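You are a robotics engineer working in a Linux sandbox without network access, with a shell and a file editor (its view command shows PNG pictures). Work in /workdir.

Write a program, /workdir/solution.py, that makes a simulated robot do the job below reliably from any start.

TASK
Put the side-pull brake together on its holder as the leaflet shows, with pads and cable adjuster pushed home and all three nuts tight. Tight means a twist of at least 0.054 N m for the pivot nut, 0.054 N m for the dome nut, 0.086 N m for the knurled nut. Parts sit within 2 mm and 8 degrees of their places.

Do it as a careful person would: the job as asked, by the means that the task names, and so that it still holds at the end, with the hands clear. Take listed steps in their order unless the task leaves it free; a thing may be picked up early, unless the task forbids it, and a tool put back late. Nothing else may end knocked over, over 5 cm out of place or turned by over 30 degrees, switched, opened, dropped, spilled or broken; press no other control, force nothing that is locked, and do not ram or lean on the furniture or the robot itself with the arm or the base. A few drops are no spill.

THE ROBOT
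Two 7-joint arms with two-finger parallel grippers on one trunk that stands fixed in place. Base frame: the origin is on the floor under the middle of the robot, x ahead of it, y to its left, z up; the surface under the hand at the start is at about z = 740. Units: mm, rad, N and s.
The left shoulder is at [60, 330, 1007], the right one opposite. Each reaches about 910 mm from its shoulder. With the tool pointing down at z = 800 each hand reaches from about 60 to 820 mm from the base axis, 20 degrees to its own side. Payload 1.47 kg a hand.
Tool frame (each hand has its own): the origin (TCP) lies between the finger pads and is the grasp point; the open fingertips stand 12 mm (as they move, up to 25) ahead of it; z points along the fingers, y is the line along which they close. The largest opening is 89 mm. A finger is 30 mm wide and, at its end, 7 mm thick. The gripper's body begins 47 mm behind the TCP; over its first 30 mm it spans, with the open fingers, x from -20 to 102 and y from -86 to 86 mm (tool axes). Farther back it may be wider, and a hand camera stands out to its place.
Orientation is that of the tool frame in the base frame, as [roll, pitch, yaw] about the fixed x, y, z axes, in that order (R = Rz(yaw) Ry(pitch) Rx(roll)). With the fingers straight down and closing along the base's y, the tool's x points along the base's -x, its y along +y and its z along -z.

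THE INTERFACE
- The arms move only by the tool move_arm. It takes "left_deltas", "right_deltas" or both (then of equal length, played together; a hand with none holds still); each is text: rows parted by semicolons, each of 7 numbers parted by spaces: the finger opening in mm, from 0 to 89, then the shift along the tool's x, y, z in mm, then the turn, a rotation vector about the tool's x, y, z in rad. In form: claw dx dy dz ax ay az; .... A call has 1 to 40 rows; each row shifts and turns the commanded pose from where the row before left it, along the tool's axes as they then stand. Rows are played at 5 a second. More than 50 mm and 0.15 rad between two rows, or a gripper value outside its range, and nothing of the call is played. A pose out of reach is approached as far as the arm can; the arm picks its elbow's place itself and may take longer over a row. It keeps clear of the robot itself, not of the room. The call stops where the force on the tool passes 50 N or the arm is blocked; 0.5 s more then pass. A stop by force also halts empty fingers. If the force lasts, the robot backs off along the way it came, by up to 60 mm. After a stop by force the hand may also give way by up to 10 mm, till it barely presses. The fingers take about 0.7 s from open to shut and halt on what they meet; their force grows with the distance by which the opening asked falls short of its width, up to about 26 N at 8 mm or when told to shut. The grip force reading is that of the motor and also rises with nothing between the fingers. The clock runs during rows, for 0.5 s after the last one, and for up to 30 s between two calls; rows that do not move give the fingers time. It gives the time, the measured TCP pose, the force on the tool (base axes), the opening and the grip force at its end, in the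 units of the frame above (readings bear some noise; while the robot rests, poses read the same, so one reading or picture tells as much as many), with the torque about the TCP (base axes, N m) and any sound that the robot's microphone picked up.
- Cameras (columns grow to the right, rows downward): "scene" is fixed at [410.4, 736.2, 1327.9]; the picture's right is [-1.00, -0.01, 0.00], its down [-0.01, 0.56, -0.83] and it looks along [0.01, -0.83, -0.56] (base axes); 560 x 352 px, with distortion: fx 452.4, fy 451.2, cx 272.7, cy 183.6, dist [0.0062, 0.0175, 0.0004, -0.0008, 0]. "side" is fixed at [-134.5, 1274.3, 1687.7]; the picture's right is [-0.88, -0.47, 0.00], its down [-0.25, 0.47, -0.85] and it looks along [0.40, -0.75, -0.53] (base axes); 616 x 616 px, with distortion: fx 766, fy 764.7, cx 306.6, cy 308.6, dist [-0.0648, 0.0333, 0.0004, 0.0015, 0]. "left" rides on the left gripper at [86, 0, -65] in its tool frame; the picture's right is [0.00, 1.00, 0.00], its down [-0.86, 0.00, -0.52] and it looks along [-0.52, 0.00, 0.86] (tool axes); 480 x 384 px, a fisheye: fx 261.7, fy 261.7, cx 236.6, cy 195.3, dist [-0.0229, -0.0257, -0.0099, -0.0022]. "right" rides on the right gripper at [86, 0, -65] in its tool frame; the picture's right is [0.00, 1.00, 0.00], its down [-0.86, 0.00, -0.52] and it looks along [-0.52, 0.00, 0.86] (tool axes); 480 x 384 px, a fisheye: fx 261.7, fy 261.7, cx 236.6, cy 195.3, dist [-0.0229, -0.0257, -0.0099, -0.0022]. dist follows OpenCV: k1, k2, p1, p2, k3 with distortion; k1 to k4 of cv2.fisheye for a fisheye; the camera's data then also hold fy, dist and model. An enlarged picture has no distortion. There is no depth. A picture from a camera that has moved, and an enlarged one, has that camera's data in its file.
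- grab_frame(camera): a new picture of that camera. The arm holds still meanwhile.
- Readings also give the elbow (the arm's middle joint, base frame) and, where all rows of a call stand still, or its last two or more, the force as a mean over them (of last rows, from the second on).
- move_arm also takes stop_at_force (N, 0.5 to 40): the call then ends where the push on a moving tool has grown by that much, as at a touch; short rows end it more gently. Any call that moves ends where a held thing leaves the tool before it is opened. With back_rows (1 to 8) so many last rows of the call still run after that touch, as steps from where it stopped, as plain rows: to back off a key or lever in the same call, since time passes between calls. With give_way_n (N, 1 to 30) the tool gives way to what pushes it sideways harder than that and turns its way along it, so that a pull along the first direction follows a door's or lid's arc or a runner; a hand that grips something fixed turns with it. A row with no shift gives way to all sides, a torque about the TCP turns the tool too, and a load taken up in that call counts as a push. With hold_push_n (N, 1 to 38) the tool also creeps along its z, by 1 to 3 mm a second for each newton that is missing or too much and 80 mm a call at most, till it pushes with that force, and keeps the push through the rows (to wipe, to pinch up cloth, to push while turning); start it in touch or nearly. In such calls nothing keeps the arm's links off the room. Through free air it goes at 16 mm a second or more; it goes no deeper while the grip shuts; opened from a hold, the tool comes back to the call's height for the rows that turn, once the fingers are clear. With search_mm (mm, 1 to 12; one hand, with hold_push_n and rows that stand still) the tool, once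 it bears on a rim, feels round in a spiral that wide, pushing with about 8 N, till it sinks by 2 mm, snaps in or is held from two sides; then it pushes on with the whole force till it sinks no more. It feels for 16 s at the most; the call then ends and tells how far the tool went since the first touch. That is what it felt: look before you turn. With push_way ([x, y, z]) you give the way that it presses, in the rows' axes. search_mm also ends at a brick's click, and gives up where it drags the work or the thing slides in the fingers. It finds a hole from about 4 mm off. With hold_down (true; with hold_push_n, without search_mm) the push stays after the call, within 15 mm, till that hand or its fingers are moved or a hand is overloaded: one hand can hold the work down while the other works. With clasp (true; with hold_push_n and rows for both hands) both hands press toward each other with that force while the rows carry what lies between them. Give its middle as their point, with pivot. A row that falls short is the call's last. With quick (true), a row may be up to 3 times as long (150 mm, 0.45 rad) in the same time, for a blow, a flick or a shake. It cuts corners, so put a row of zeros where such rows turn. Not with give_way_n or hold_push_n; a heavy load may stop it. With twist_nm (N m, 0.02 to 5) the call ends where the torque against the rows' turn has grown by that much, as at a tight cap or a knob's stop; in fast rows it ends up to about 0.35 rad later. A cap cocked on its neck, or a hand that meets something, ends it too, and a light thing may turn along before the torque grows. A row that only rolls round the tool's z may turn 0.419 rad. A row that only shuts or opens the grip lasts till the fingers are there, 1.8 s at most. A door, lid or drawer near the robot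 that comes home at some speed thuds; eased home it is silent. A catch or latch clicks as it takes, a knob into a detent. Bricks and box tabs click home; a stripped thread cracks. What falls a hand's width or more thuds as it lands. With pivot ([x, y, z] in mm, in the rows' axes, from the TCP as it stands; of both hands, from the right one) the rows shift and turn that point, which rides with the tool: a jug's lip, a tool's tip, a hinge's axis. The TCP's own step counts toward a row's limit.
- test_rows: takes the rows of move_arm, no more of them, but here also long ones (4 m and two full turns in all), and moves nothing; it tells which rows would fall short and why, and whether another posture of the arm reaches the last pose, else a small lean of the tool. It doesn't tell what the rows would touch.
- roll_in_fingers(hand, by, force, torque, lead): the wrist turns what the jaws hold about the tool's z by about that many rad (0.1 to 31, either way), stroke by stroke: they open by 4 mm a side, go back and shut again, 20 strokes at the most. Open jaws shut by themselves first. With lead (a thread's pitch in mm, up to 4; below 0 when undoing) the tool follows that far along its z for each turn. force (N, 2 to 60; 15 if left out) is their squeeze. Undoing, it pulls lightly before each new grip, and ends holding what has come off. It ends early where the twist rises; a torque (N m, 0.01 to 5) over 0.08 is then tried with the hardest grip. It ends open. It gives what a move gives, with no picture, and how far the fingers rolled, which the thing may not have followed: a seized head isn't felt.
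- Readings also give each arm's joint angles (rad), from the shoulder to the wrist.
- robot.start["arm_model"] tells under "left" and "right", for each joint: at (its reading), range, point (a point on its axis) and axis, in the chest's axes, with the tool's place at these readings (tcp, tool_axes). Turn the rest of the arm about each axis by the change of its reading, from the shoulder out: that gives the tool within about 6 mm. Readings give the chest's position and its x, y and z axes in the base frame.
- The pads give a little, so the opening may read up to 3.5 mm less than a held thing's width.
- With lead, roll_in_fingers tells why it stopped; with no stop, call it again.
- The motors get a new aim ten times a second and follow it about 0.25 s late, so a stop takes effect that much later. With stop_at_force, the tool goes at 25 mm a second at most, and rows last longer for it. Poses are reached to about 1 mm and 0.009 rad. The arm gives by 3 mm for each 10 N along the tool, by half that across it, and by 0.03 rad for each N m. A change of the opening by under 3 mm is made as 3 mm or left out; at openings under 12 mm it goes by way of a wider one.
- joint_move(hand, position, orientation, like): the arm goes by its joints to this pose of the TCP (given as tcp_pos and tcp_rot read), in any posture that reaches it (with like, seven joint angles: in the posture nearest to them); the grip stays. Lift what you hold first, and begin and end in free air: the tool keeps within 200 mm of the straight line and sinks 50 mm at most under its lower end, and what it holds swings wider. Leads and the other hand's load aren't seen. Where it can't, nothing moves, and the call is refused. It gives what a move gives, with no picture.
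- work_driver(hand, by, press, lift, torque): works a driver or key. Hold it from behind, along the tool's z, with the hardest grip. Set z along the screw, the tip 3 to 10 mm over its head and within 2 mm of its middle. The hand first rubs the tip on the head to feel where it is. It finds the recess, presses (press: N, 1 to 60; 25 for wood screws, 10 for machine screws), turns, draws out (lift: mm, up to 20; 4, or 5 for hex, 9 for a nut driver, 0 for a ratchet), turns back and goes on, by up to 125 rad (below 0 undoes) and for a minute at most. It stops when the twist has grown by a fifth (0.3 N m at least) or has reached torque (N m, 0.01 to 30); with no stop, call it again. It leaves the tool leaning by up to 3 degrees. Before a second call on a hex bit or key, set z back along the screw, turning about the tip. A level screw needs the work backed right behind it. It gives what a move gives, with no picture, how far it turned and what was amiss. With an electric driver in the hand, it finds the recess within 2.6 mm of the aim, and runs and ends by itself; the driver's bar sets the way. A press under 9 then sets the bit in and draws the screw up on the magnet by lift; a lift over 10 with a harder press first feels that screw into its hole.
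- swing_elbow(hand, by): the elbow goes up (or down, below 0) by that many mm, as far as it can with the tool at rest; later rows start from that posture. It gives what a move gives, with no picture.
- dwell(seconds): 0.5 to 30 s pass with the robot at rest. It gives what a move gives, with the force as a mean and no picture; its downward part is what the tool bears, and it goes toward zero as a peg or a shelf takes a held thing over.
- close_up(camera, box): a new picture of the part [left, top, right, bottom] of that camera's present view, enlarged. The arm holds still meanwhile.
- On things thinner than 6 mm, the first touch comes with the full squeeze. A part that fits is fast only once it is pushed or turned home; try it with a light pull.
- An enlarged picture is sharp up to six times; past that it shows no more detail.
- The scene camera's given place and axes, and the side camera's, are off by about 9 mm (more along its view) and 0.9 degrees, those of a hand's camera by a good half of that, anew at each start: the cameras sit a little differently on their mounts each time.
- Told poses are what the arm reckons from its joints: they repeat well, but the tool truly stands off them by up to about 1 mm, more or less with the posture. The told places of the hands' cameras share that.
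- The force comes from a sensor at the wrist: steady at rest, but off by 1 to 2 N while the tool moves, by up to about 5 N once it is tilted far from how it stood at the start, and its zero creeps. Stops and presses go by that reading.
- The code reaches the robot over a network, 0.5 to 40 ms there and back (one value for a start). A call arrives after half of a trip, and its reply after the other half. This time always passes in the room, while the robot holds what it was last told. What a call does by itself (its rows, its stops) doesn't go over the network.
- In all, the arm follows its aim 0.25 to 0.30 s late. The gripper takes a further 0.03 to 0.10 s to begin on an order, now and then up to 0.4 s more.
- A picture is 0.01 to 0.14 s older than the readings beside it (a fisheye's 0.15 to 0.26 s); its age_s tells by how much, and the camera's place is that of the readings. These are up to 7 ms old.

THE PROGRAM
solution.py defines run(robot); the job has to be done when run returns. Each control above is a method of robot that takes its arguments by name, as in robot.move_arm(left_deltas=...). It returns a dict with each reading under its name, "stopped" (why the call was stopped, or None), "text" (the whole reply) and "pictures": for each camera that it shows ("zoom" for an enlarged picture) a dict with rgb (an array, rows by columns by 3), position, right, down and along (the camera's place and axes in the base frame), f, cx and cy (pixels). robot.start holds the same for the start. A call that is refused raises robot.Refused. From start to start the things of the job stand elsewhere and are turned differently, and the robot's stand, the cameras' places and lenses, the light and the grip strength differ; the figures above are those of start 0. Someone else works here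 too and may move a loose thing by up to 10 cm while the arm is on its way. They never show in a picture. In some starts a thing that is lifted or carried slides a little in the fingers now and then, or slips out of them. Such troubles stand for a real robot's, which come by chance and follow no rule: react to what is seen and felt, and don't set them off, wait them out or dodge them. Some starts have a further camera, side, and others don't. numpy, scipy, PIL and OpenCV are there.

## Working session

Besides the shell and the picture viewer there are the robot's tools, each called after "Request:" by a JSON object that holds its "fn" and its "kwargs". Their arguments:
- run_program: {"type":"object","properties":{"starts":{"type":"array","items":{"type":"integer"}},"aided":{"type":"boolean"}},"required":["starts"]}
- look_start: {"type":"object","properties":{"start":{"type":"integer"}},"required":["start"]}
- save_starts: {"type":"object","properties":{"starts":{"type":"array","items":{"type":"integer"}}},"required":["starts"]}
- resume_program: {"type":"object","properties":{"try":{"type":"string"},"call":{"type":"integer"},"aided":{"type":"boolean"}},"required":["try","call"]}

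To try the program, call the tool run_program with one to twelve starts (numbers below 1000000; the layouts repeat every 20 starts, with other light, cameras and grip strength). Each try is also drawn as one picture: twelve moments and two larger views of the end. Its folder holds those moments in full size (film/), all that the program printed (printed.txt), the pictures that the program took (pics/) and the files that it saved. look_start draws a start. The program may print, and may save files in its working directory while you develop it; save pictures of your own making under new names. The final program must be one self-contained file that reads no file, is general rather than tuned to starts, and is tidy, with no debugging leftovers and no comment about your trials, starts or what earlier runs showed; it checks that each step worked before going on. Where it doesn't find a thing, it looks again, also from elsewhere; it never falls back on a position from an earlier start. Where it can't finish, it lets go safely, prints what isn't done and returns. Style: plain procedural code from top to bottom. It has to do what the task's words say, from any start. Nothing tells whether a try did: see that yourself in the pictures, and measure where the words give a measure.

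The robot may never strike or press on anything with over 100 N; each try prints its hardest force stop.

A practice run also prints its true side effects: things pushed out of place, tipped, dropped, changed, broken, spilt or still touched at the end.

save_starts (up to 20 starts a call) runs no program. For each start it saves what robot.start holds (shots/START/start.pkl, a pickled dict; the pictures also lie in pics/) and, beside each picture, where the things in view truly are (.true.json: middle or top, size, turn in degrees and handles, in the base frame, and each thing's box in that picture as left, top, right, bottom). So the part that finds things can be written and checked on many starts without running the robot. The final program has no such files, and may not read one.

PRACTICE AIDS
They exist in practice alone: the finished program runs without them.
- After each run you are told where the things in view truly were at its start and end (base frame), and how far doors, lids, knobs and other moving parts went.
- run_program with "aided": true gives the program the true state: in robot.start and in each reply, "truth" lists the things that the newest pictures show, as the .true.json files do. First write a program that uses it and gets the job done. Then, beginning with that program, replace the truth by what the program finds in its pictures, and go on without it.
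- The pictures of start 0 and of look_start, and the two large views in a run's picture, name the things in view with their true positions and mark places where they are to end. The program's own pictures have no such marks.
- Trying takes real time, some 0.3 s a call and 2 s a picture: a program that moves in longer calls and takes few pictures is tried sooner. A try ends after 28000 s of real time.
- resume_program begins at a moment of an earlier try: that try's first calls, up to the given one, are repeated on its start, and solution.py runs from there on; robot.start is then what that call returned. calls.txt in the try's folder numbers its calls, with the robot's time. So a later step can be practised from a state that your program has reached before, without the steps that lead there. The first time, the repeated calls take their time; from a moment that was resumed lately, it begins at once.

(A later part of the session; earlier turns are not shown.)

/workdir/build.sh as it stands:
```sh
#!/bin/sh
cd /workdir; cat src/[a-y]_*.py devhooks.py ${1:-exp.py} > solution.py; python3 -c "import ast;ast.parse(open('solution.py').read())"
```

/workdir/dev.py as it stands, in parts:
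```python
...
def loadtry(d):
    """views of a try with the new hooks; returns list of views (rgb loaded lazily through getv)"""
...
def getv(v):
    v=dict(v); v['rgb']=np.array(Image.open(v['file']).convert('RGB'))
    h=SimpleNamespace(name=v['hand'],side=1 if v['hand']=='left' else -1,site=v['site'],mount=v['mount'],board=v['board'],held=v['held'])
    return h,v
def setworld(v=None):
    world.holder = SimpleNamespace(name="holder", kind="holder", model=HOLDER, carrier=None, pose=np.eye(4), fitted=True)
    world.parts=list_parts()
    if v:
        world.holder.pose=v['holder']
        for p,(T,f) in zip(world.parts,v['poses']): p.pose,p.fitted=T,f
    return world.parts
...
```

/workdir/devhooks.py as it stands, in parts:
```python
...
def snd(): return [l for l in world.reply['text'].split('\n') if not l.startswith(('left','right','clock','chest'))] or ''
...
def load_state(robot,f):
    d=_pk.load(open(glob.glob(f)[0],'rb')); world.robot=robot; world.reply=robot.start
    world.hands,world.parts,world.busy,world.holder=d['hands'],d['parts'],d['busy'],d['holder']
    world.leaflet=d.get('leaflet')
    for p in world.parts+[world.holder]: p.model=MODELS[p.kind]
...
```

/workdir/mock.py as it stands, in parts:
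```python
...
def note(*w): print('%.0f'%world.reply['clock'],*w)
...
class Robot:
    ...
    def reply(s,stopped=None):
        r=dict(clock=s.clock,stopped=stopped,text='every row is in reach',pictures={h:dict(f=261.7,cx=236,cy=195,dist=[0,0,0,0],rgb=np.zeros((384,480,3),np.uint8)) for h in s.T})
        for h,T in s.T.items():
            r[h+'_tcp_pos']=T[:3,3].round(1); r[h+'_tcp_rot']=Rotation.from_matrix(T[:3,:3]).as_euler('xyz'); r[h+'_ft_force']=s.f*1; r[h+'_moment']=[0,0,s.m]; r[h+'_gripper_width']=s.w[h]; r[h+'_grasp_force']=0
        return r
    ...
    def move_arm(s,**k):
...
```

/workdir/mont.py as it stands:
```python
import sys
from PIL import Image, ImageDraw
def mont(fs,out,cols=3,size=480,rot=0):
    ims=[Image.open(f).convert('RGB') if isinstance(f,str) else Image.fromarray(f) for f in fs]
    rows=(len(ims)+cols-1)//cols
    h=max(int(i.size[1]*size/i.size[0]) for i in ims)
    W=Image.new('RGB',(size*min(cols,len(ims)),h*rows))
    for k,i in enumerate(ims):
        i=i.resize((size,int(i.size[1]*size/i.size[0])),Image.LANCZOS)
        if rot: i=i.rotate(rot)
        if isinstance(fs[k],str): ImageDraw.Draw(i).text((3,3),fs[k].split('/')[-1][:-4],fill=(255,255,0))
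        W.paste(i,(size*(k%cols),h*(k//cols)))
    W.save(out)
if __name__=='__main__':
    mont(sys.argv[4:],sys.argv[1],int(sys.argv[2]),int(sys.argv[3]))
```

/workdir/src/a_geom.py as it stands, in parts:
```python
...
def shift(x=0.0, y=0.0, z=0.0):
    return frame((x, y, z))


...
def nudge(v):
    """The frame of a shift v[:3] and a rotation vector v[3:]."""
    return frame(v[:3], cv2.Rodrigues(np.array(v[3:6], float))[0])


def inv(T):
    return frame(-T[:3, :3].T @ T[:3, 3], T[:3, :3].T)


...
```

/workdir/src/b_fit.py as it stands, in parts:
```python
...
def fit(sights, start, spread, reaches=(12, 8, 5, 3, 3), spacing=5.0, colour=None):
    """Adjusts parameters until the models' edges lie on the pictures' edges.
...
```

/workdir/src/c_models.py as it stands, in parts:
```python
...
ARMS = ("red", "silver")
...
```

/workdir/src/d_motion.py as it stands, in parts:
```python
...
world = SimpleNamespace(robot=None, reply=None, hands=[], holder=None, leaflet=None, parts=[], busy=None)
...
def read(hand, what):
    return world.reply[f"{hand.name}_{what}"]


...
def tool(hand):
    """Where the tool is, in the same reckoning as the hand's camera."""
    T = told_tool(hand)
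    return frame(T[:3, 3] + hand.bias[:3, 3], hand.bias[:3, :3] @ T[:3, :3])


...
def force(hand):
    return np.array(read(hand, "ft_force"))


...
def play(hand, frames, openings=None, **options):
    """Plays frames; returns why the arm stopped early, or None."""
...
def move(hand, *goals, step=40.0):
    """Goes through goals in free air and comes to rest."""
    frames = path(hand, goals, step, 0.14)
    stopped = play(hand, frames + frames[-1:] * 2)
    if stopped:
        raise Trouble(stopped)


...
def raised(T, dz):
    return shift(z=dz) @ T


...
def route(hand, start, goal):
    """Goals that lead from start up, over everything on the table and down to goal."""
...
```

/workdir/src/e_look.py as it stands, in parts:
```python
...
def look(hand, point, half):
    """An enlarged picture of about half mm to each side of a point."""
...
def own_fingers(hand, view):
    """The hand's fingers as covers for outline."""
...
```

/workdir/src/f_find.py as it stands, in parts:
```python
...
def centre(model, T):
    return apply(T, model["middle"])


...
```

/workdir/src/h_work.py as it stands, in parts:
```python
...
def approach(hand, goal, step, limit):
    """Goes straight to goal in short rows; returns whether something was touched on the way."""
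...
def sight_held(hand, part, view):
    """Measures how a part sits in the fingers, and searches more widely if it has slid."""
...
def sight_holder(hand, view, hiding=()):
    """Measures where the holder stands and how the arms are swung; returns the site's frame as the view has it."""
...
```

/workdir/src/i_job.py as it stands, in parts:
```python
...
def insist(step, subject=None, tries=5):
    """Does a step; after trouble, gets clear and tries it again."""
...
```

View /workdir/pics/a.png

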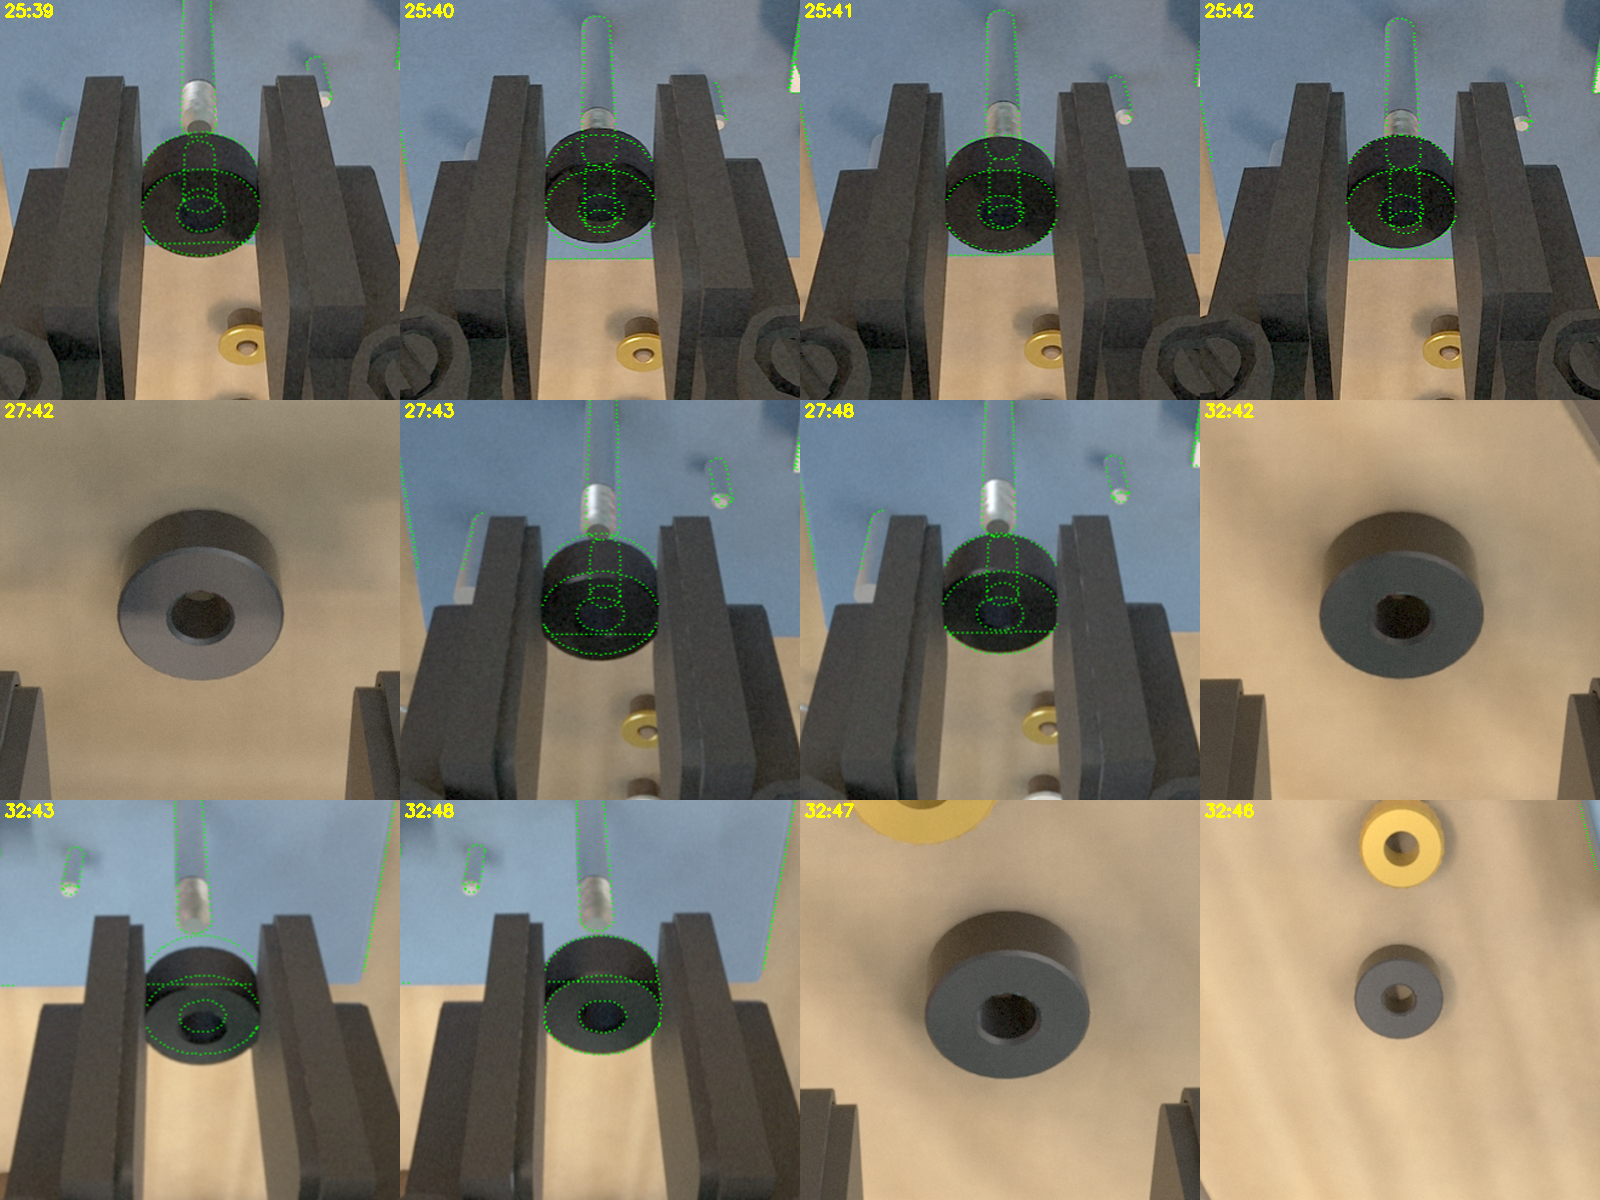

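```bash
cd /workdir && cat > t16.py <<'EOF'
exec(open('dev.py').read())
import re
for s in (25,27,32,30,31,33):
    V=loadtry(f'runs/027_start{s}')
    L=open(f'runs/027_start{s}/log.txt').read().split('\n')
    for k,l in enumerate(L):
        m=re.match(r'\d+ held (.*?) \[.* (\d+)$',l)
        if not m: continue
        name,i=m.group(1),int(m.group(2))
        h,v=getv(V[i]); P=setworld(v); part=[p for p in P if p.name==name][0]
        pivot=centre(part.model,h.held)
        held=lambda q: shift(*pivot)@nudge(q)@shift(*-pivot)@h.held
        S=lambda q:[(v,part.model,inv(h.mount)@held(q),own_fingers(h,v))]
        q0,a=fit(S,np.zeros(6),(1.5,1,1.5,.05,.05,.04) if part.kind in ARMS else (1.5,1,1e-3,.01,.05,.04),(16,11,7,5,3,3),4)
        q,b=fit(S,q0,(5,1,5,.02,.05,.04),(5,3,3,3,2,2),2)
        ent=next((x for x in L[k:] if ' entry ' in x),'')
        print(s,i,name.ljust(20),q0[:3],round(a,2),'| free',q[:3],np.degrees(q[3:5]).round(1),round(b,2),'|',ent.split('entry')[-1])
EOF
python3 t16.py
```

```text
25 39 pivot spacer         [-0.31  0.08 -0.  ] 0.74 | free [ 0.64 -0.02 -0.95] [ 0.2 -0.2] 0.8 |  [ 0.26 -0.28  1.57] [-0.3  0.4  2.8]
25 40 pivot spacer         [ 1.49 -0.13  0.  ] 0.78 | free [ 1.14 -0.13  0.4 ] [0.2 0.9] 0.79 |  [ 0.28  0.21 -0.47] [-0.2 -0.3  0.2]
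25 41 pivot spacer         [-0.42 -0.02 -0.  ] 0.79 | free [-0.53 -0.02  0.11] [ 0.  -0.3] 0.8 |  [ 0.28 -0.16  0.2 ] [-0.1 -1.1  3.2]
25 42 pivot spacer         [0.2  0.01 0.  ] 0.76 | free [-0.06  0.03  0.28] [0.2 0.1] 0.77 |  [ 0.68 -0.04  1.98] [ 1.1 -2.4  1.6]
25 47 pivot spacer         [-0.09 -0.03 -0.  ] 0.8 | free [ 0.43 -0.02 -0.55] [-0.   0.5] 0.82 |  [ 0.4  -0.24  3.1 ] [0.2 0.  0.4]
25 50 return spring        [-2.01 -0.17 -0.  ] 0.61 | free [-0.47 -0.28 -1.95] [0.5 0. ] 0.66 |  [-0.12 -0.57  2.65] [0.2 0.1 0. ]
25 53 first brass washer   [-0.4   0.04 -0.  ] 0.77 | free [-0.23  0.02 -0.22] [0.3 1.1] 0.76 |  [ 0.33 -0.21  1.26] [0.  0.9 2.7]
25 54 first brass washer   [1.03 0.11 0.  ] 0.75 | free [ 1.13  0.09 -0.07] [0.2 1. ] 0.77 |  [0.21 0.23 2.6 ] [ 0.2  0.3 -0.2]
25 57 red arm              [ 1.2  -0.06 -0.21] 0.76 | free [ 1.29 -0.05 -0.36] [ 0.9 -0.2] 0.74 |  [-0.12 -0.03  3.01] [-0.4 -0.2  0.1]
25 60 nylon washer         [0.01 0.06 0.  ] 0.69 | free [ 0.14  0.03 -0.13] [0.2 2.5] 0.69 |  [ 0.34 -1.3   0.53] [-0.2  0.2  0.1]
25 61 nylon washer         [ 0.51 -0.01  0.  ] 0.68 | free [ 0.5  -0.02  0.03] [0.2 0.9] 0.69 |  [ 0.47 -0.32  3.05] [0.1 0.1 0. ]
25 64 silver arm           [-0.17  0.7   0.28] 0.67 | free [-0.22  0.78  0.35] [0.1 0.6] 0.67 |  [-0.22  0.22  1.7 ] [-1.2 -1.3  3.8]
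25 67 second brass washer  [-0.05  0.08  0.  ] 0.8 | free [ 0.21  0.08 -0.28] [0.2 1.3] 0.81 |  [-0.18 -0.07  3.27] [ 0.  -0.2  0.2]
25 70 pivot nut            [ 0.14 -0.01  0.  ] 0.77 | free [-0.06 -0.01  0.22] [ 0. -1.] 0.77 |  [-0.18 -0.02  3.25] [-0.1 -0.1 -0.1]
25 76 dome nut             [-0.25 -0.01 -0.  ] 0.66 | free [ 0.98  0.   -1.5 ] [-0.  -1.2] 0.73 |  [ 0.41 -0.29  0.72] [ 0.2 -0.5  0.2]
25 79 red arm's pad        [0.05 0.24 0.  ] 0.85 | free [-0.41  0.21  0.59] [0.2 0.5] 0.9 |  [-0.09 -0.1   2.41] [ 0.2 -0.4 -0.2]
25 82 silver arm's pad     [ 0.11 -0.3   0.  ] 0.71 | free [-0.9  -0.1   1.25] [-0.2  0.9] 0.79 |  [0.15 0.08 2.65] [-0.5 -0.1  1.1]
25 85 cable adjuster       [-0.18  0.16 -0.  ] 0.68 | free [-3.29 -0.04  2.71] [ 0.  -2.4] 0.85 |  [-2.97 -0.11 -0.4 ] [ 0.2 -0.7 -0.5]
25 92 cable washer         [-0.58 -0.04 -0.  ] 0.81 | free [-0.45 -0.04 -0.17] [ 0.  -1.8] 0.79 |  [-0.1   0.05  2.3 ] [-0.3  0.   2. ]
25 95 knurled nut          [-0.55  0.05 -0.  ] 0.83 | free [ 0.23 -0.01 -0.82] [ 0.1 -0. ] 0.87 |  [-0.07  0.11  3.35] [-0.4 -1.2  0. ]
27 43 pivot spacer         [-1.33  0.17 -0.  ] 0.57 | free [ 0.39  0.03 -1.6 ] [0.1 0.4] 0.73 |  [-0.3  -0.61  2.15] [-0.7  0.3  2.7]
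27 48 pivot spacer         [0.15 0.01 0.  ] 0.76 | free [-0.31  0.01  0.46] [-0.  1.] 0.77 |  [ 0.09 -0.12  2.48] [-0.3 -0.9  0.7]
27 51 return spring        [-1.04 -0.22 -0.  ] 0.59 | free [-0.03 -0.18 -1.  ] [ 0.2 -1. ] 0.61 |  [ 0.09 -0.22  3.11] [-0.3 -1.1  0.7]
27 54 first brass washer   [-0.25  0.02  0.  ] 0.75 | free [-0.47  0.04  0.23] [-0.3  1.4] 0.75 |  [ 0.12 -0.56  1.72] [-1.7 -0.2  3. ]
27 57 red arm              [-1.1  -0.64 -1.16] 0.71 | free [-1.11 -0.66 -1.37] [0.7 0.6] 0.71 |  [-0.08  0.02  3.  ] [-0.4  0.1 -0.9]
27 60 nylon washer         [-0.85 -0.18 -0.  ] 0.44 | free [-1.12 -0.02  0.05] [-0.1 -1.3] 0.48 |  [-0.07  0.02  2.83] [-0.5 -1.2  0.5]
27 63 silver arm           [-0.04  0.96 -0.23] 0.58 | free [ 0.14  1.17 -0.32] [ 0.2 -0.2] 0.58 |  [-0.42 -0.14  3.32] [-0.6  0.  -0.6]
27 66 second brass washer  [0.19 0.03 0.  ] 0.75 | free [-0.    0.02  0.2 ] [0.2 1.3] 0.75 |  [ 0.18 -0.62  1.29] [-2.5  0.   4.7]
27 67 second brass washer  [1.28 0.1  0.  ] 0.74 | free [0.32 0.04 0.98] [0.1 0.7] 0.79 |  [ 0.51 -0.88 -0.91] [-1.4 -1.2  1.2]
27 68 second brass washer  [-0.84 -0.08 -0.  ] 0.72 | free [-1.13 -0.08  0.25] [ 0.2 -0.3] 0.73 |  [ 0.25 -0.17  2.58] [-0.3 -1.1  1.1]
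27 71 pivot nut            [ 0.37 -0.06  0.  ] 0.67 | free [-0.88 -0.02  1.16] [-0.1 -0. ] 0.69 |  [ 0.68 -0.1   3.  ] [-0.4 -0.9  1.6]
27 77 dome nut             [-0.11  0.05 -0.  ] 0.56 | free [ 1.9   0.09 -2.16] [-0.  -0.4] 0.69 |  [ 0.14 -0.33  0.55] [-0.2 -0.8  1.6]
27 87 red arm's pad        [0.25 0.42 0.  ] 0.66 | free [-1.57  0.11  2.08] [0.1 1.1] 0.77 |  [0.04 0.16 3.27] [ 0.  -1.2  1.4]
27 90 silver arm's pad     [-0.   -0.04  0.  ] 0.74 | free [-0.81 -0.17  0.91] [-0.3  0.6] 0.82 |  [0.13 0.57 2.34] [ 0.1 -0.9  1.3]
27 93 cable adjuster       [0.45 0.02 0.  ] 0.69 | free [-2.67 -0.01  2.24] [ 0.  -1.9] 0.89 |  [-2.34 -0.02  0.02] [ 0.5 -1.   0.8]
27 100 cable washer         [-0.25  0.01 -0.  ] 0.69 | free [-0.37  0.04  0.08] [-0.1 -1.9] 0.72 |  [ 0.3  -0.27  3.35] [ 0.  -1.4  1.3]
27 103 knurled nut          [-0.59 -0.02 -0.  ] 0.86 | free [-0.4  -0.03 -0.18] [ 0.2 -0.2] 0.87 |  [ 0.22 -0.34  3.09] [-0.3 -0.9  0.5]
32 43 pivot spacer         [-2.44  0.07 -0.  ] 0.77 | free [-1.35  0.02 -0.94] [0.  0.2] 0.86 |  [0.54 0.48 2.04] [-0.2 -0.3  2.6]
32 48 pivot spacer         [ 0.09 -0.03  0.  ] 0.87 | free [-0.08 -0.02  0.16] [-0.2  0.4] 0.86 |  [0.04 0.2  2.99] [0.3 0.2 0.1]
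32 51 return spring        [-0.6  -0.22 -0.  ] 0.61 | free [-0.01 -0.21 -0.61] [-0.1 -0.1] 0.63 |  [0.2  0.62 2.73] [ 0.1  0.7 -0.6]
32 54 first brass washer   [-0.91 -0.07 -0.  ] 0.59 | free [-1.93  0.02  0.63] [0.3 0.8] 0.75 |  [-0.19  0.5   2.06] [0.4 1.3 0.3]
32 64 red arm              [-0.2   0.51  0.12] 0.71 | free [-0.55  0.77  0.22] [0.  0.1] 0.71 |  [-0.24  0.19  2.35] [ 0.4  0.4 -0.5]
32 67 nylon washer         [-0.11 -0.05 -0.  ] 0.5 | free [-1.44  0.06  0.9 ] [0.2 1.8] 0.67 |  [ 0.19 -0.07  2.96] [0.5 1.4 0.1]
32 70 silver arm           [0.31 0.01 0.31] 0.57 | free [0.61 0.11 0.09] [-2.5  0.7] 0.58 |  [-0.22 -0.22  1.32] [-0.7 -0.4  2.9]
32 71 silver arm           [0.32 0.08 0.38] 0.61 | free [0.   0.09 1.16] [-0.5 -0.2] 0.61 |  [-0.2  -0.4   0.45] [0.2 0.2 0.2]
32 72 silver arm           [0.05 0.08 0.23] 0.6 | free [-0.06  0.11  0.9 ] [-0.4  0.7] 0.6 |  [ 0.07 -0.73  0.42] [-0.9 -0.1  3.2]
32 73 silver arm           [0.09 0.09 0.24] 0.61 | free [-0.12  0.1   1.15] [-0.2  0.8] 0.62 |  [ 0.29 -0.37  1.1 ] [0.4 0.3 2.1]
32 78 silver arm           [-0.07  0.98 -0.13] 0.58 | free [-0.15  1.03 -0.05] [ 0.5 -0.4] 0.58 |  [-0.53 -0.06  2.94] [ 0.3  0.  -0.6]
32 81 second brass washer  [-0.86 -0.06 -0.  ] 0.73 | free [-0.31 -0.07 -0.57] [-0.3  1.5] 0.75 |  [-0.28 -0.13  1.69] [1.5 1.6 2.6]
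32 84 pivot nut            [-0.15 -0.04  0.  ] 0.62 | free [-1.07 -0.03  0.87] [-0.   0.1] 0.63 |  [-0.15 -0.26  3.44] [1.1 1.1 0.1]
32 87 dome nut             [ 0.05 -0.01 -0.  ] 0.53 | free [ 2.47  0.   -2.63] [ 0.  -0.6] 0.68 |  [-0.15  0.07  0.79] [1.2 1.2 0. ]
32 90 red arm's pad        [-0.1  -0.46  0.  ] 0.61 | free [-1.74 -0.14  1.58] [-0.2  1.3] 0.72 |  [ 0.04 -0.08  2.56] [-0.1  0.3 -0.4]
32 93 silver arm's pad     [-0.06  0.19  0.  ] 0.75 | free [-0.44  0.14  0.44] [-0.5  0.6] 0.77 |  [ 0.28 -0.05  2.85] [ 1.8  1.  -0.5]
32 104 cable adjuster       [-1.52  0.03 -0.  ] 0.8 | free [-2.85  0.07  0.91] [-0. -2.] 0.88 |  [-2.67 -0.11 -0.18] [ 1.7  0.9 -0.9]
32 108 cable washer         [-0.19 -0.01 -0.  ] 0.83 | free [-0.55 -0.    0.37] [-0.  -1.8] 0.84 |  [-0.32  0.18  2.31] [ 1.4  0.4 -0.6]
32 111 knurled nut          [-0.06  0.04 -0.  ] 0.88 | free [ 0.13  0.03 -0.18] [ 0.  -0.2] 0.88 |  [-0.4   0.24  2.8 ] [0.  0.5 0. ]
31 42 pivot spacer         [0.04 0.   0.  ] 0.77 | free [-0.4  0.   0.4] [0.  0.9] 0.77 |  [ 0.27 -0.15  2.64] [ 0.1 -0.3 -0.1]
31 45 return spring        [-0.12 -0.1  -0.  ] 0.66 | free [-2.15 -0.26  1.95] [ 0.  -0.8] 0.67 |  [-0.24 -0.12  2.83] [0.1 0.1 0.1]
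31 48 first brass washer   [0.15 0.13 0.  ] 0.75 | free [-0.09  0.1   0.25] [0.2 1.4] 0.77 |  [0.19 0.02 2.46] [ 0.2 -0.3  0. ]
33 40 pivot spacer         [-0.11 -0.06 -0.  ] 0.72 | free [ 0.19 -0.06 -0.26] [0.1 0.8] 0.73 |  [ 0.28 -0.26  2.54] [ 0.   0.7 -0.8]
33 43 return spring        [-0.17 -0.26 -0.  ] 0.63 | free [ 1.03 -0.22 -1.25] [0.3 0.2] 0.65 |  [0.31 0.45 3.21] [-0.1  0.6 -0.9]
33 46 first brass washer   [-0.26 -0.02 -0.  ] 0.77 | free [-0.01 -0.03 -0.25] [0.3 1.4] 0.77 |  [ 0.37 -0.37  1.29] [-0.2  0.7 -0.3]
33 47 first brass washer   [1.29 0.03 0.  ] 0.77 | free [0.87 0.   0.47] [0.2 0.9] 0.77 |  [-0.1   0.22  2.78] [ 0.   0.3 -0.7]
```

```bash
cd /workdir && sed -n 27,33p runs/027_start27/log.txt | cut -c1-200; sed -n 27,33p runs/027_start32/log.txt | cut -c1-200; grep -n -A42 "PLAN fitting_plans silver" runs/027_start32/log.txt | cut -c1-190 | head -70
```

```text
147 reached False [-0.17 -0.12  0.27] [-1.5 -0.1 -0.3]
148 closed 17.6 18 26.8 [-1.6  0.2 -0.2]
161 put down True [-0.5  0.   0.3] [-0.7 -0.4  0.6]
173 examined left [ 68. 202.   5.] [('spacer', 0.75)] 41
173   found pivot spacer [651.4 180.5 754.4] 0
173 PLAN fitting_plans pivot spacer left 0.0 26 [ 0.   0.  26.1] yaws 3.14 1.57 leans [0. 0.] z 18.0 unreachable 0
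182 hover pivot spacer 0.6 [-0.1 -0.2  0. ] 42
154 reached False [ 0.55 -0.1  -0.01] [-0.2  0.3 -0.1]
155 closed 17.5 18 28.2 [ 0.   0.5 -0.1]
167 put down False [-0.4 -0.3 -0.4] [ 0.3 -0.4  2.4]
180 examined right [ 68. -88.   5.] [('spacer', 0.68)] 41
180   found pivot spacer [ 608.1 -103.9  753.2] 0
180 PLAN fitting_plans pivot spacer right 0.0 26 [ 0.   0.  26.1] yaws -2.12 -1.57 leans [0. 0.] z 18.0 unreachable 0
189 hover pivot spacer 0.69 [-0.6 -0.2  0. ] 42
134:482 PLAN fitting_plans silver arm right 4.8 25 [-13.8  23.2  23.8] yaws -1.53 -3.9 leans [14.  0.] z 42.0 unreachable 0
135-485 hover silver arm 0.65 [-0.6 -0.7  0.4] 69
136-492 reached False [-0.11  0.47  0.71] [ 0.4 -0.3 -0.1]
137-493 closed 15.8 17 27.6 [ 0.3 -0.2 -0.3]
138-501 held silver arm [0.31 0.01 0.31] [-2.4  0.3  1.2] 0.57 70
139-501 holder [ 0.08  0.2  -0.03] 0.71 at [-0.3  0.2] 0.0 arms [(0.5, array([ 0.1, -0.1]))]
140-503 above [-0.12 -0.15 -4.09]
141-506 slide True 1.9 [ 0.2 -0.5  0.4]
142-508 slide False 1.7 [-0.8 -0.9  3.4]
143-508 entry [-0.22 -0.22  1.32] [-0.7 -0.4  2.9]
144-510 held silver arm [0.32 0.08 0.38] [-0.4 -0.5  0.2] 0.61 71
145-510 holder [ 0.4   0.1  -0.04] 0.72 at [0.1 0.3] -0.0 arms [(0.6, array([ 0.1, -0.1]))]
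146-511 above [ 0.   -0.09 -3.47]
147-514 slide True 2.57 [-0.3  0.1  0.8]
148-517 slide True 2.57 [-0.1 -0.1  0.9]
149-517 entry [-0.2  -0.4   0.45] [0.2 0.2 0.2]
150-518 held silver arm [0.05 0.08 0.23] [-0.4  0.1  0.2] 0.6 72
151-518 holder [-0.1  -0.2  -0.01] 0.71 at [-0.   0.1] -0.0 arms [(0.6, array([ 0.2, -0.1]))]
152-519 above [-0.09 -0.52 -3.3 ]
153-523 slide True 2.72 [-0.1  0.1  1.1]
154-525 slide False 2.62 [-1.  -0.3  3.9]
155-525 entry [ 0.07 -0.73  0.42] [-0.9 -0.1  3.2]
156-526 held silver arm [0.09 0.09 0.24] [-0.2  0.1 -0. ] 0.61 73
157-526 holder [0.   0.03 0.  ] 0.72 at [0.  0.2] -0.1 arms [(0.6, array([ 0.2, -0.1]))]
158-528 above [ 0.01 -0.64 -3.19]
159-531 slide True 3.23 [ 0.2 -0.2  1. ]
160-534 slide True 2.53 [ 0.2 -0.1  0.3]
161-536 slide False 1.93 [0.2 0.  2.9]
162-536 entry [ 0.29 -0.37  1.1 ] [0.4 0.3 2.1]
163-537 TROUBLE the silver arm does not go in
164-546 put down True [ 0.9 -0.   0.9] [ 0.5  0.6 -0.7]
165-556 holder [0.06 0.04 0.27] 0.76 at [0.1 0.2] -0.1 arms [(0.3, array([ 0.3, -0.1]))]
166-556 REAL 953 cpu 62
167-563 examined right [-108. -121.    5.] [('silver', 0.68), ('silver', 0.3)] 76
168-563   found silver arm [ 424.7 -141.5  755.5] 22
169:563 PLAN fitting_plans silver arm right 2.1 25 [-13.8  23.2  23.8] yaws -0.77 -0.76 leans [22.  0.] z 42.0 unreachable 0
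170-572 hover silver arm 0.64 [0.2 0.4 0.1] 77
171-578 reached False [0.39 0.31 0.08] [ 0.8  0.2 -0.6]
172-580 closed 15.8 17 28.3 [ 0.9  0.  -0.3]
173-586 held silver arm [-0.07  0.98 -0.13] [ 0.5 -0.3 -1.3] 0.58 78
174-586 holder [ 0.2  -0.31  0.12] 0.74 at [ 0.3 -0.1] -0.0 arms [(0.2, array([ 0.3, -0.1]))]
175-587 above [-0.56 -0.07 -3.86]
176-590 slide False 0.06 [ 0.1 -0.1  0.1]
177-590 entry [-0.53 -0.06  2.94] [ 0.3  0.  -0.6]
178-593 slide False -0.04 [ 0.2 -0.1  0.1]
179-596 slide False -0.04 [0.3 0.3 0.8]
180-600 seat silver arm 0.69 [-0.23  0.1  -0.53] [-0.2 -0.  -0.2] 79
181-600 DONE silver arm
182-600 REAL 1044 cpu 69
183-607 PLAN fitting_plans second brass washer left 1.3 25 [ 0.   0.  22.3] yaws 3.14 1.57 leans [0. 0.] z 50.7 unreachable 0
184-612 hover second brass washer 0.68 [ 0. -0. -0.] 80
185-619 reached False [-0.03  0.15 -0.2 ] [ 1.1  1.3 -0.4]
186-620 closed 16.8 16.6 27.9 [ 1.1  1.3 -0.3]
187-627 held second brass washer [-0.86 -0.06 -0.  ] [-0.1  0.9  0. ] 0.73 81
188-627 holder [-0.7   0.12  0.12] 0.59 at [-0.4  0. ] 0.0 arms [(0.3, array([ 0.3, -0.2])), (-1.0, array([-0., -0.]))]
189-628 above [-0.67  0.16 -4.21]
190-632 slide True 1.42 [-0.1  0.3  0.2]
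191-634 slide False 1.32 [0.1 0.3 2.5]
192-634 entry [-0.28 -0.13  1.69] [1.5 1.6 2.6]
193-636 slide False 3.67 [-1.7  2.   6.7]
194-638 slide False -0.43 [-0.3  2.4  0.4]
195-642 seat second brass washer 0.64 [ 0.19 -0.22  0.1 ] [ 0.2 -0.1  0. ] 82
196-642 DONE second brass washer
197-642 REAL 1167 cpu 73
198-642 PLAN fitting_plans pivot nut left 0.4 18 [ 0.   0.  25.4] yaws 1.05 3.14 leans [0. 0.] z 50.0 unreachable 0
199-646 hover pivot nut 0.76 [-0.4  0.3 -0. ] 83
200-653 reached False [-0.28 -0.44 -0.13] [0.8 0.6 0.2]
201-654 closed 9.9 10 28.1 [0.7 0.6 0.1]
202-662 held pivot nut [-0.15 -0.04  0.  ] [-0.   0.2 -0. ] 0.62 84
203-662 holder [0.74 0.13 0.05] 0.6 at [0.3 0.2] -0.0 arms [(0.2, array([ 0.3, -0.2])), (-0.8, array([-0., -0.]))]
```

```bash
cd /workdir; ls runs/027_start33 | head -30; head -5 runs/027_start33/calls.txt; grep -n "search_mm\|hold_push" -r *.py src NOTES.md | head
```

```text
calls.txt
film
film.png
log.txt
pics
printed.txt
solution.py
state_00_154.6.pkl
state_01_207.6.pkl
state_02_241.7.pkl
state_03_290.0.pkl
state_03_317.8.pkl
state_03_335.9.pkl
state_03_355.2.pkl
state_03_373.1.pkl
state_end_395.4.pkl
views.pk
1 2.6 s move_arm
2 3.8 s move_arm
3 3.8 s close_up
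4 3.8 s close_up
5 4.0 s test_rows
```

```bash
cd /workdir && cp -r src src_bak_0330 && cp exp.py exp_old.py && grep -n " 154.6 s" runs/027_start33/calls.txt | tail -3; cat > exp.py <<'EOF'
def guide_in(plan, part):
    hand, back = plan.hand, part.back
    rest, site = inv(part.carrier.pose) @ plan.goal, hand.site
    outside = part.travel - back @ (rest - part.seat)[:3, 3]
    def tool_at(out):
        return site @ part.carrier.pose @ shift(*back * (outside + out)) @ rest @ inv(hand.held)
    move(hand, *route(hand, hand.aim, raised(tool_at(9), 2)))
    offs={'spacer':[((1.5,0),'s'),((0,-2.2),'s'),((1.0,0),'p'),((0,1.3),'p')],'spring':[((1.5,1),'s')],'brass':[((1.2,0),'s'),((0,2.0),'s'),((-2,0),'s'),((0.8,0),'p'),((0,1.0),'p'),((-1.3,0),'p')]}[part.kind]
    for off,mode in offs+[((0,0),'p')]:
        mouth = (tool_at(0) @ hand.held)[:3, 3]
        view = look(hand, mouth + Z * -6, 45)
        sight_held(hand, part, view)
        site = sight_holder(hand, view, [(part.model, inv(hand.mount) @ hand.held)])
        way = -Z
        O=shift(*off)
        move(hand, O@tool_at(3.5), step=5)
        zero = force(hand)
        rel=lambda:(tool(hand)-tool_at(0))[:3,3].round(2)
        note('TRIAL',off,mode,'above',rel())
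        if mode=='p':
            t=approach(hand,O@tool_at(-7),0.8,9)
            note('  push',t,rel(),force(hand)-zero)
        else:
            t=approach(hand,O@tool_at(-5),0.8,3)
            note('  touch',t,rel(),force(hand)-zero)
            if t:
                world.reply=world.robot.move_arm(**{hand.name+'_deltas':'0 0 0 0 0 0 0'},hold_push_n=3,search_mm=3)
                note('  search',world.reply['stopped'],rel(),force(hand)-zero,snd())
                hand.aim=tool(hand)
                play(hand,[hand.aim]*3)
                note('  after',rel(),force(hand)-zero)
        if off==(0,0): break
        move(hand,raised(hand.aim,tool_at(4)[2,3]-hand.aim[2,3]),step=3)
        move(hand,raised(tool_at(9),2))
    return way, tool_at(-outside), zero
def run(robot):
    load_state(robot,'/workdir/runs/027_start33/state_00_*')
    try:
        for part in world.parts[:3]: insist(add_part,part,1)
    except BaseException:
        note('EXC',_tb.format_exc())
EOF
./build.sh exp.py
```

```text
118:118 154.6 s move_arm
119:119 154.6 s close_up
```

Request:
{"fn": "resume_program", "kwargs": {"try": "027_start33", "call": 119}}

```text
start 33: the program ran to its end; ended at 438 s after 161 calls; force stops 0; side effects: none; picture: runs/028_start33/film.png
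truly, at the start (base frame, mm): pivot spacer middle [673.0, 272.0, 744.0], turned -110.0 degrees; return spring middle [535.0, 170.0, 760.0], turned -90.0 degrees; brass washer middle [470.0, 245.0, 758.0], turned -90.0 degrees; red brake arm middle [529.0, -208.0, 759.0], turned 30.0 degrees; nylon washer middle [470.0, 200.0, 758.0], turned -90.0 degrees; silver brake arm middle [449.0, -99.0, 756.0], turned -92.0 degrees; brass washer middle [470.0, 155.0, 758.0], turned -90.0 degrees; brake pad middle [280.0, 208.0, 761.0], turned -143.0 degrees; brake pad middle [434.0, 126.0, 770.0], turned 124.0 degrees; cable adjuster middle [342.0, 245.0, 755.0], turned -90.0 degrees; cable washer middle [410.0, 155.0, 758.0], turned -90.0 degrees; pivot nut middle [410.0, 245.0, 759.0], turned -90.0 degrees; dome nut middle [410.0, 200.0, 762.0], turned -90.0 degrees; knurled nut middle [560.0, 65.0, 753.0], turned -108.0 degrees; brake holder middle [471.0, 36.0, 779.0], turned -90.0 degrees; brake board middle [445.0, 30.0, 758.0], turned -90.0 degrees
truly, at the end (base frame, mm): pivot spacer middle [485.0, 30.0, 771.0], turned 41.0 degrees; return spring middle [475.0, 31.0, 778.0], turned -92.0 degrees; brass washer middle [470.0, 245.0, 758.0], turned -90.0 degrees; red brake arm middle [529.0, -208.0, 759.0], turned 30.0 degrees; nylon washer middle [470.0, 200.0, 758.0], turned -90.0 degrees; silver brake arm middle [449.0, -99.0, 756.0], turned -92.0 degrees; brass washer middle [485.0, 30.0, 782.0], turned 180.0 degrees; brake pad middle [280.0, 208.0, 761.0], turned -143.0 degrees; brake pad middle [434.0, 126.0, 770.0], turned 124.0 degrees; cable adjuster middle [342.0, 245.0, 755.0], turned -90.0 degrees; cable washer middle [410.0, 155.0, 758.0], turned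 -90.0 degrees; pivot nut middle [410.0, 245.0, 759.0], turned -90.0 degrees; dome nut middle [410.0, 200.0, 762.0], turned -90.0 degrees; knurled nut middle [560.0, 65.0, 753.0], turned -108.0 degrees; brake holder middle [471.0, 36.0, 779.0], turned -90.0 degrees; brake board middle [445.0, 30.0, 758.0], turned -90.0 degrees
```

```bash
cd /workdir; cut -c1-330 runs/028_start33/log.txt
```

```text
155 REAL 178 cpu 1
159 PLAN fitting_plans pivot spacer left 7.6 26 [-5.5  9.5 26.1] yaws 5.18 1.56 leans [0. 0.] z 18.0 unreachable 0
168 hover pivot spacer 0.42 [ 0.3 -0.7  0. ] 0
174 reached False [-0.65  0.32 -0.53] [ 0.   0.8 -0.5]
176 closed 17.9 18 28.0 [-0.4  0.8 -0.8]
186 held pivot spacer [ 0.02 -0.08  0.  ] [0.  0.8 0. ] 0.79 1
186 holder [ 0.    0.78 -0.03] 0.63 at [0.  0.8] 0.0 arms []
187 TRIAL (1.5, 0) s above [ 1.5  -0.48  3.98]
190   touch True [ 1.4  -0.38 -0.42] [-0.2  0.  -0.1]
201   search None [  0.6   -0.28 -41.72] [-0.1 -0.9  3. ] ['the left tool went since the first touch: [-0.8, 0.2, -41.4]']
202   after [  0.6   -0.28 -41.72] [-0.3 -1.   3. ]
207 held pivot spacer [ 0.02 -0.02  0.  ] [0.  0.2 0. ] 0.81 2
207 holder [-0.19  0.1  -0.09] 0.63 at [-0.2  0.9] 0.0 arms []
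208 TRIAL (0, -2.2) s above [-0.32 -1.99  2.67]
211   touch True [-0.02 -1.79 -0.03] [0.  0.2 0.5]
222   search None [  0.28  -0.69 -41.63] [-1.5  0.3  4.7] ['the left tool went since the first touch: [0.3, 1.4, -41.7]']
223   after [  0.28  -0.69 -41.63] [-1.4  0.6  4.6]
228 held pivot spacer [-0.   -0.03  0.  ] [0.  0.8 0. ] 0.81 3
228 holder [ 0.31  0.12 -0.06] 0.63 at [0.1 1. ] 0.0 arms []
230 TRIAL (1.0, 0) p above [1.13 0.55 2.47]
233   push True [ 1.03  0.05 -0.33] [-0.5  0.  -0.1]
236 held pivot spacer [0.   0.03 0.  ] [ 0.   0.1 -0.1] 0.81 4
236 holder [-0.   -0.04 -0.13] 0.62 at [0.1 1. ] 0.0 arms []
237 TRIAL (0, 1.3) p above [-0.6   1.72  3.48]
242   push False [ 0.2   0.42 -6.32] [ 0.3 -3.   1.1]
244 held pivot spacer [-0.   -0.01  0.  ] [ 0.   0.3 -0. ] 0.82 5
244 holder [ 0.    0.1  -0.13] 0.63 at [0.1 1.1] 0.0 arms []
246 TRIAL (0, 0) p above [-0.5   0.42  3.51]
250   push False [-0.2   0.12 -7.09] [ 0.2  0.2 -0.1]
255 slide False 0.51 [ 0.5 -0.3 -0.2]
257 slide False 0.41 [ 0.3 -0.1  0.1]
261 seat pivot spacer 0.63 [ 0.22 -0.33  0.08] [-0.3 -0.   0. ] 6
261 DONE pivot spacer
261 REAL 398 cpu 3
261 PLAN fitting_plans return spring left 0.0 27 [ 1.4  0.  24.6] yaws 1.56 1.56 leans [0. 0.] z 26.0 unreachable 0
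265 hover return spring 0.71 [-1.   0.7  0. ] 7
272 reached False [ 0.17  0.02 -0.04] [ 0.1  1.  -0.4]
273 closed 17.9 18.8 27.7 [ 0.1  1.1 -0.5]
279 held return spring [ 0.11 -0.25 -0.  ] [-0.2 -0.9  1. ] 0.63 8
279 holder [-0.19 -0.04  0.06] 0.65 at [-0.1  1. ] -0.0 arms []
280 TRIAL (1.5, 1) s above [1.72 1.46 3.93]
283   touch True [2.12 1.26 0.13] [0.2 0.5 0.4]
295   search stopped in row 1 (left hand): it sank and bears again, or is held from two sides; the commanded pose is now the measured one [  0.22  -0.64 -33.47] [0.6 0.3 0.8] ['the left tool went since the first touch: [-1.6, -1.8, -33.8]', 'stopped in row 1 (left hand): it sank and bears again, or is held from two sides; the co
296   after [  0.32  -0.64 -33.47] [0.2 0.3 1. ]
300 held return spring [-0.02  0.    0.  ] [-0.1 -0.  -0.1] 0.62 9
300 holder [-0.08 -0.21 -0.02] 0.67 at [-0.1  0.8] 0.0 arms []
302 TRIAL (0, 0) p above [0.24 0.33 3.13]
306   push False [ 0.04 -0.27 -6.57] [-0.1  0.3 -0.1]
309 slide True 21.03 [-0.6  0.5  0.5]
312 slide False -0.17 [0.3 0.1 0.3]
315 slide False 0.53 [0.6 0.4 2.2]
319 seat return spring 0.67 [ 0.04 -0.61  0.09] [ 1.2 -0.  -0.2] 10
319 DONE return spring
319 REAL 530 cpu 4
319 PLAN fitting_plans first brass washer left 1.9 25 [ 0.   0.  22.3] yaws 3.14 1.56 leans [0. 0.] z 32.4 unreachable 0
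327 hover first brass washer 0.66 [-0.9  0.2  0. ] 11
333 reached False [-0.17  0.01 -0.22] [ 0.1  0.3 -0.3]
335 closed 16.8 16.6 28.4 [ 0.   0.4 -0.5]
342 held first brass washer [-0.35 -0.01 -0.  ] [0.  1.2 0. ] 0.79 12
342 holder [-0.07 -0.2  -0.02] 0.61 at [-0.2  0.6] 0.1 arms []
343 TRIAL (1.2, 0) s above [ 0.95 -0.02  4.16]
346   touch True [ 1.35 -0.22 -0.54] [-0.4 -0.3  0.2]
354   search stopped in row 1 (left hand): it sank and bears again, or is held from two sides; the commanded pose is now the measured one [  0.15   0.78 -27.54] [ 0.1 -1.1  1.1] ['the left tool went since the first touch: [-1.3, 0.9, -26.9]', 'stopped in row 1 (left hand): it sank and bears again, or is held from two sides; the 
355   after [  0.25   0.68 -27.44] [-0.3 -0.5  0.8]
360 held first brass washer [-0.02  0.02 -0.  ] [0.  0.2 0. ] 0.77 13
360 holder [ 0.42 -0.18  0.05] 0.63 at [0.2 0.4] 0.1 arms []
361 TRIAL (0, 2.0) s above [-0.33  2.12  3.91]
365   touch True [ 0.17  1.12 -3.39] [ 0.2 -0.5  0. ]
371   search stopped in row 1 (left hand): it sank and bears again, or is held from two sides; the commanded pose is now the measured one [ -0.03   1.22 -27.89] [ 0.3 -0.3  1. ] ['the left tool went since the first touch: [-0.3, -0.4, -23.2]', 'stopped in row 1 (left hand): it sank and bears again, or is held from two sides; the
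372   after [  0.07   1.12 -27.89] [ 0.4 -0.1  0.7]
377 held first brass washer [-0.01  0.03 -0.  ] [ 0. -0. -0.] 0.75 14
377 holder [ 0.15  0.17 -0.01] 0.63 at [0.4 0.6] 0.0 arms []
378 TRIAL (-2, 0) s above [-2.57 -0.37  3.59]
381   touch True [-2.07 -0.17 -0.41] [-0.5 -0.3  0.5]
390   search stopped in row 1 (left hand): it sank and bears again, or is held from two sides; the commanded pose is now the measured one [ -0.37  -0.17 -28.31] [-0.4 -0.1  1.1] ['the left tool went since the first touch: [1.7, 0.1, -27.8]', 'stopped in row 1 (left hand): it sank and bears again, or is held from two sides; the c
391   after [ -0.27  -0.17 -28.31] [-0.4 -0.2  0.6]
395 held first brass washer [ 0.   -0.02 -0.  ] [-0.   0.1  0. ] 0.75 15
395 holder [-0.39  0.3   0.08] 0.62 at [-0.   0.9] 0.0 arms []
397 TRIAL (0.8, 0) p above [ 0.39 -0.02  3.65]
401   push True [ 0.69  0.08 -1.65] [-2.  -1.1  0.1]
403 held first brass washer [-0.02  0.01 -0.  ] [-0.  -0.1 -0. ] 0.76 16
403 holder [ 0.31 -0.15  0.03] 0.62 at [0.3 0.7] 0.0 arms []
405 TRIAL (0, 1.0) p above [-0.3   1.9   3.71]
409   push False [-0.1   0.5  -7.59] [-0.4 -0.1  0.3]
412 held first brass washer [-0.01 -0.01 -0.  ] [-0. -0.  0.] 0.78 17
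412 holder [-0.09 -0.01  0.14] 0.63 at [0.2 0.7] -0.0 arms []
414 TRIAL (-1.3, 0) p above [-0.66  0.03  3.6 ]
418   push False [-0.36  0.03 -6.6 ] [2.7 0.4 1.2]
421 held first brass washer [ 0.   -0.01 -0.  ] [-0.   0.1  0. ] 0.77 18
421 holder [-0.22 -0.01 -0.08] 0.61 at [-0.   0.7] -0.0 arms []
422 TRIAL (0, 0) p above [ 0.09 -0.18  3.95]
427   push False [ 0.19  0.02 -6.45] [-0.2  0.1  0.2]
429 slide True 13.52 [-0.8  0.1 -0.1]
432 slide False 0.12 [ 0.5 -0.2  0.2]
434 slide False 0.12 [ 0.4 -0.1  0.3]
438 seat first brass washer 0.66 [-0.02 -0.14 -0.31] [-0.  -0.2  0.1] 19
438 DONE first brass washer
```

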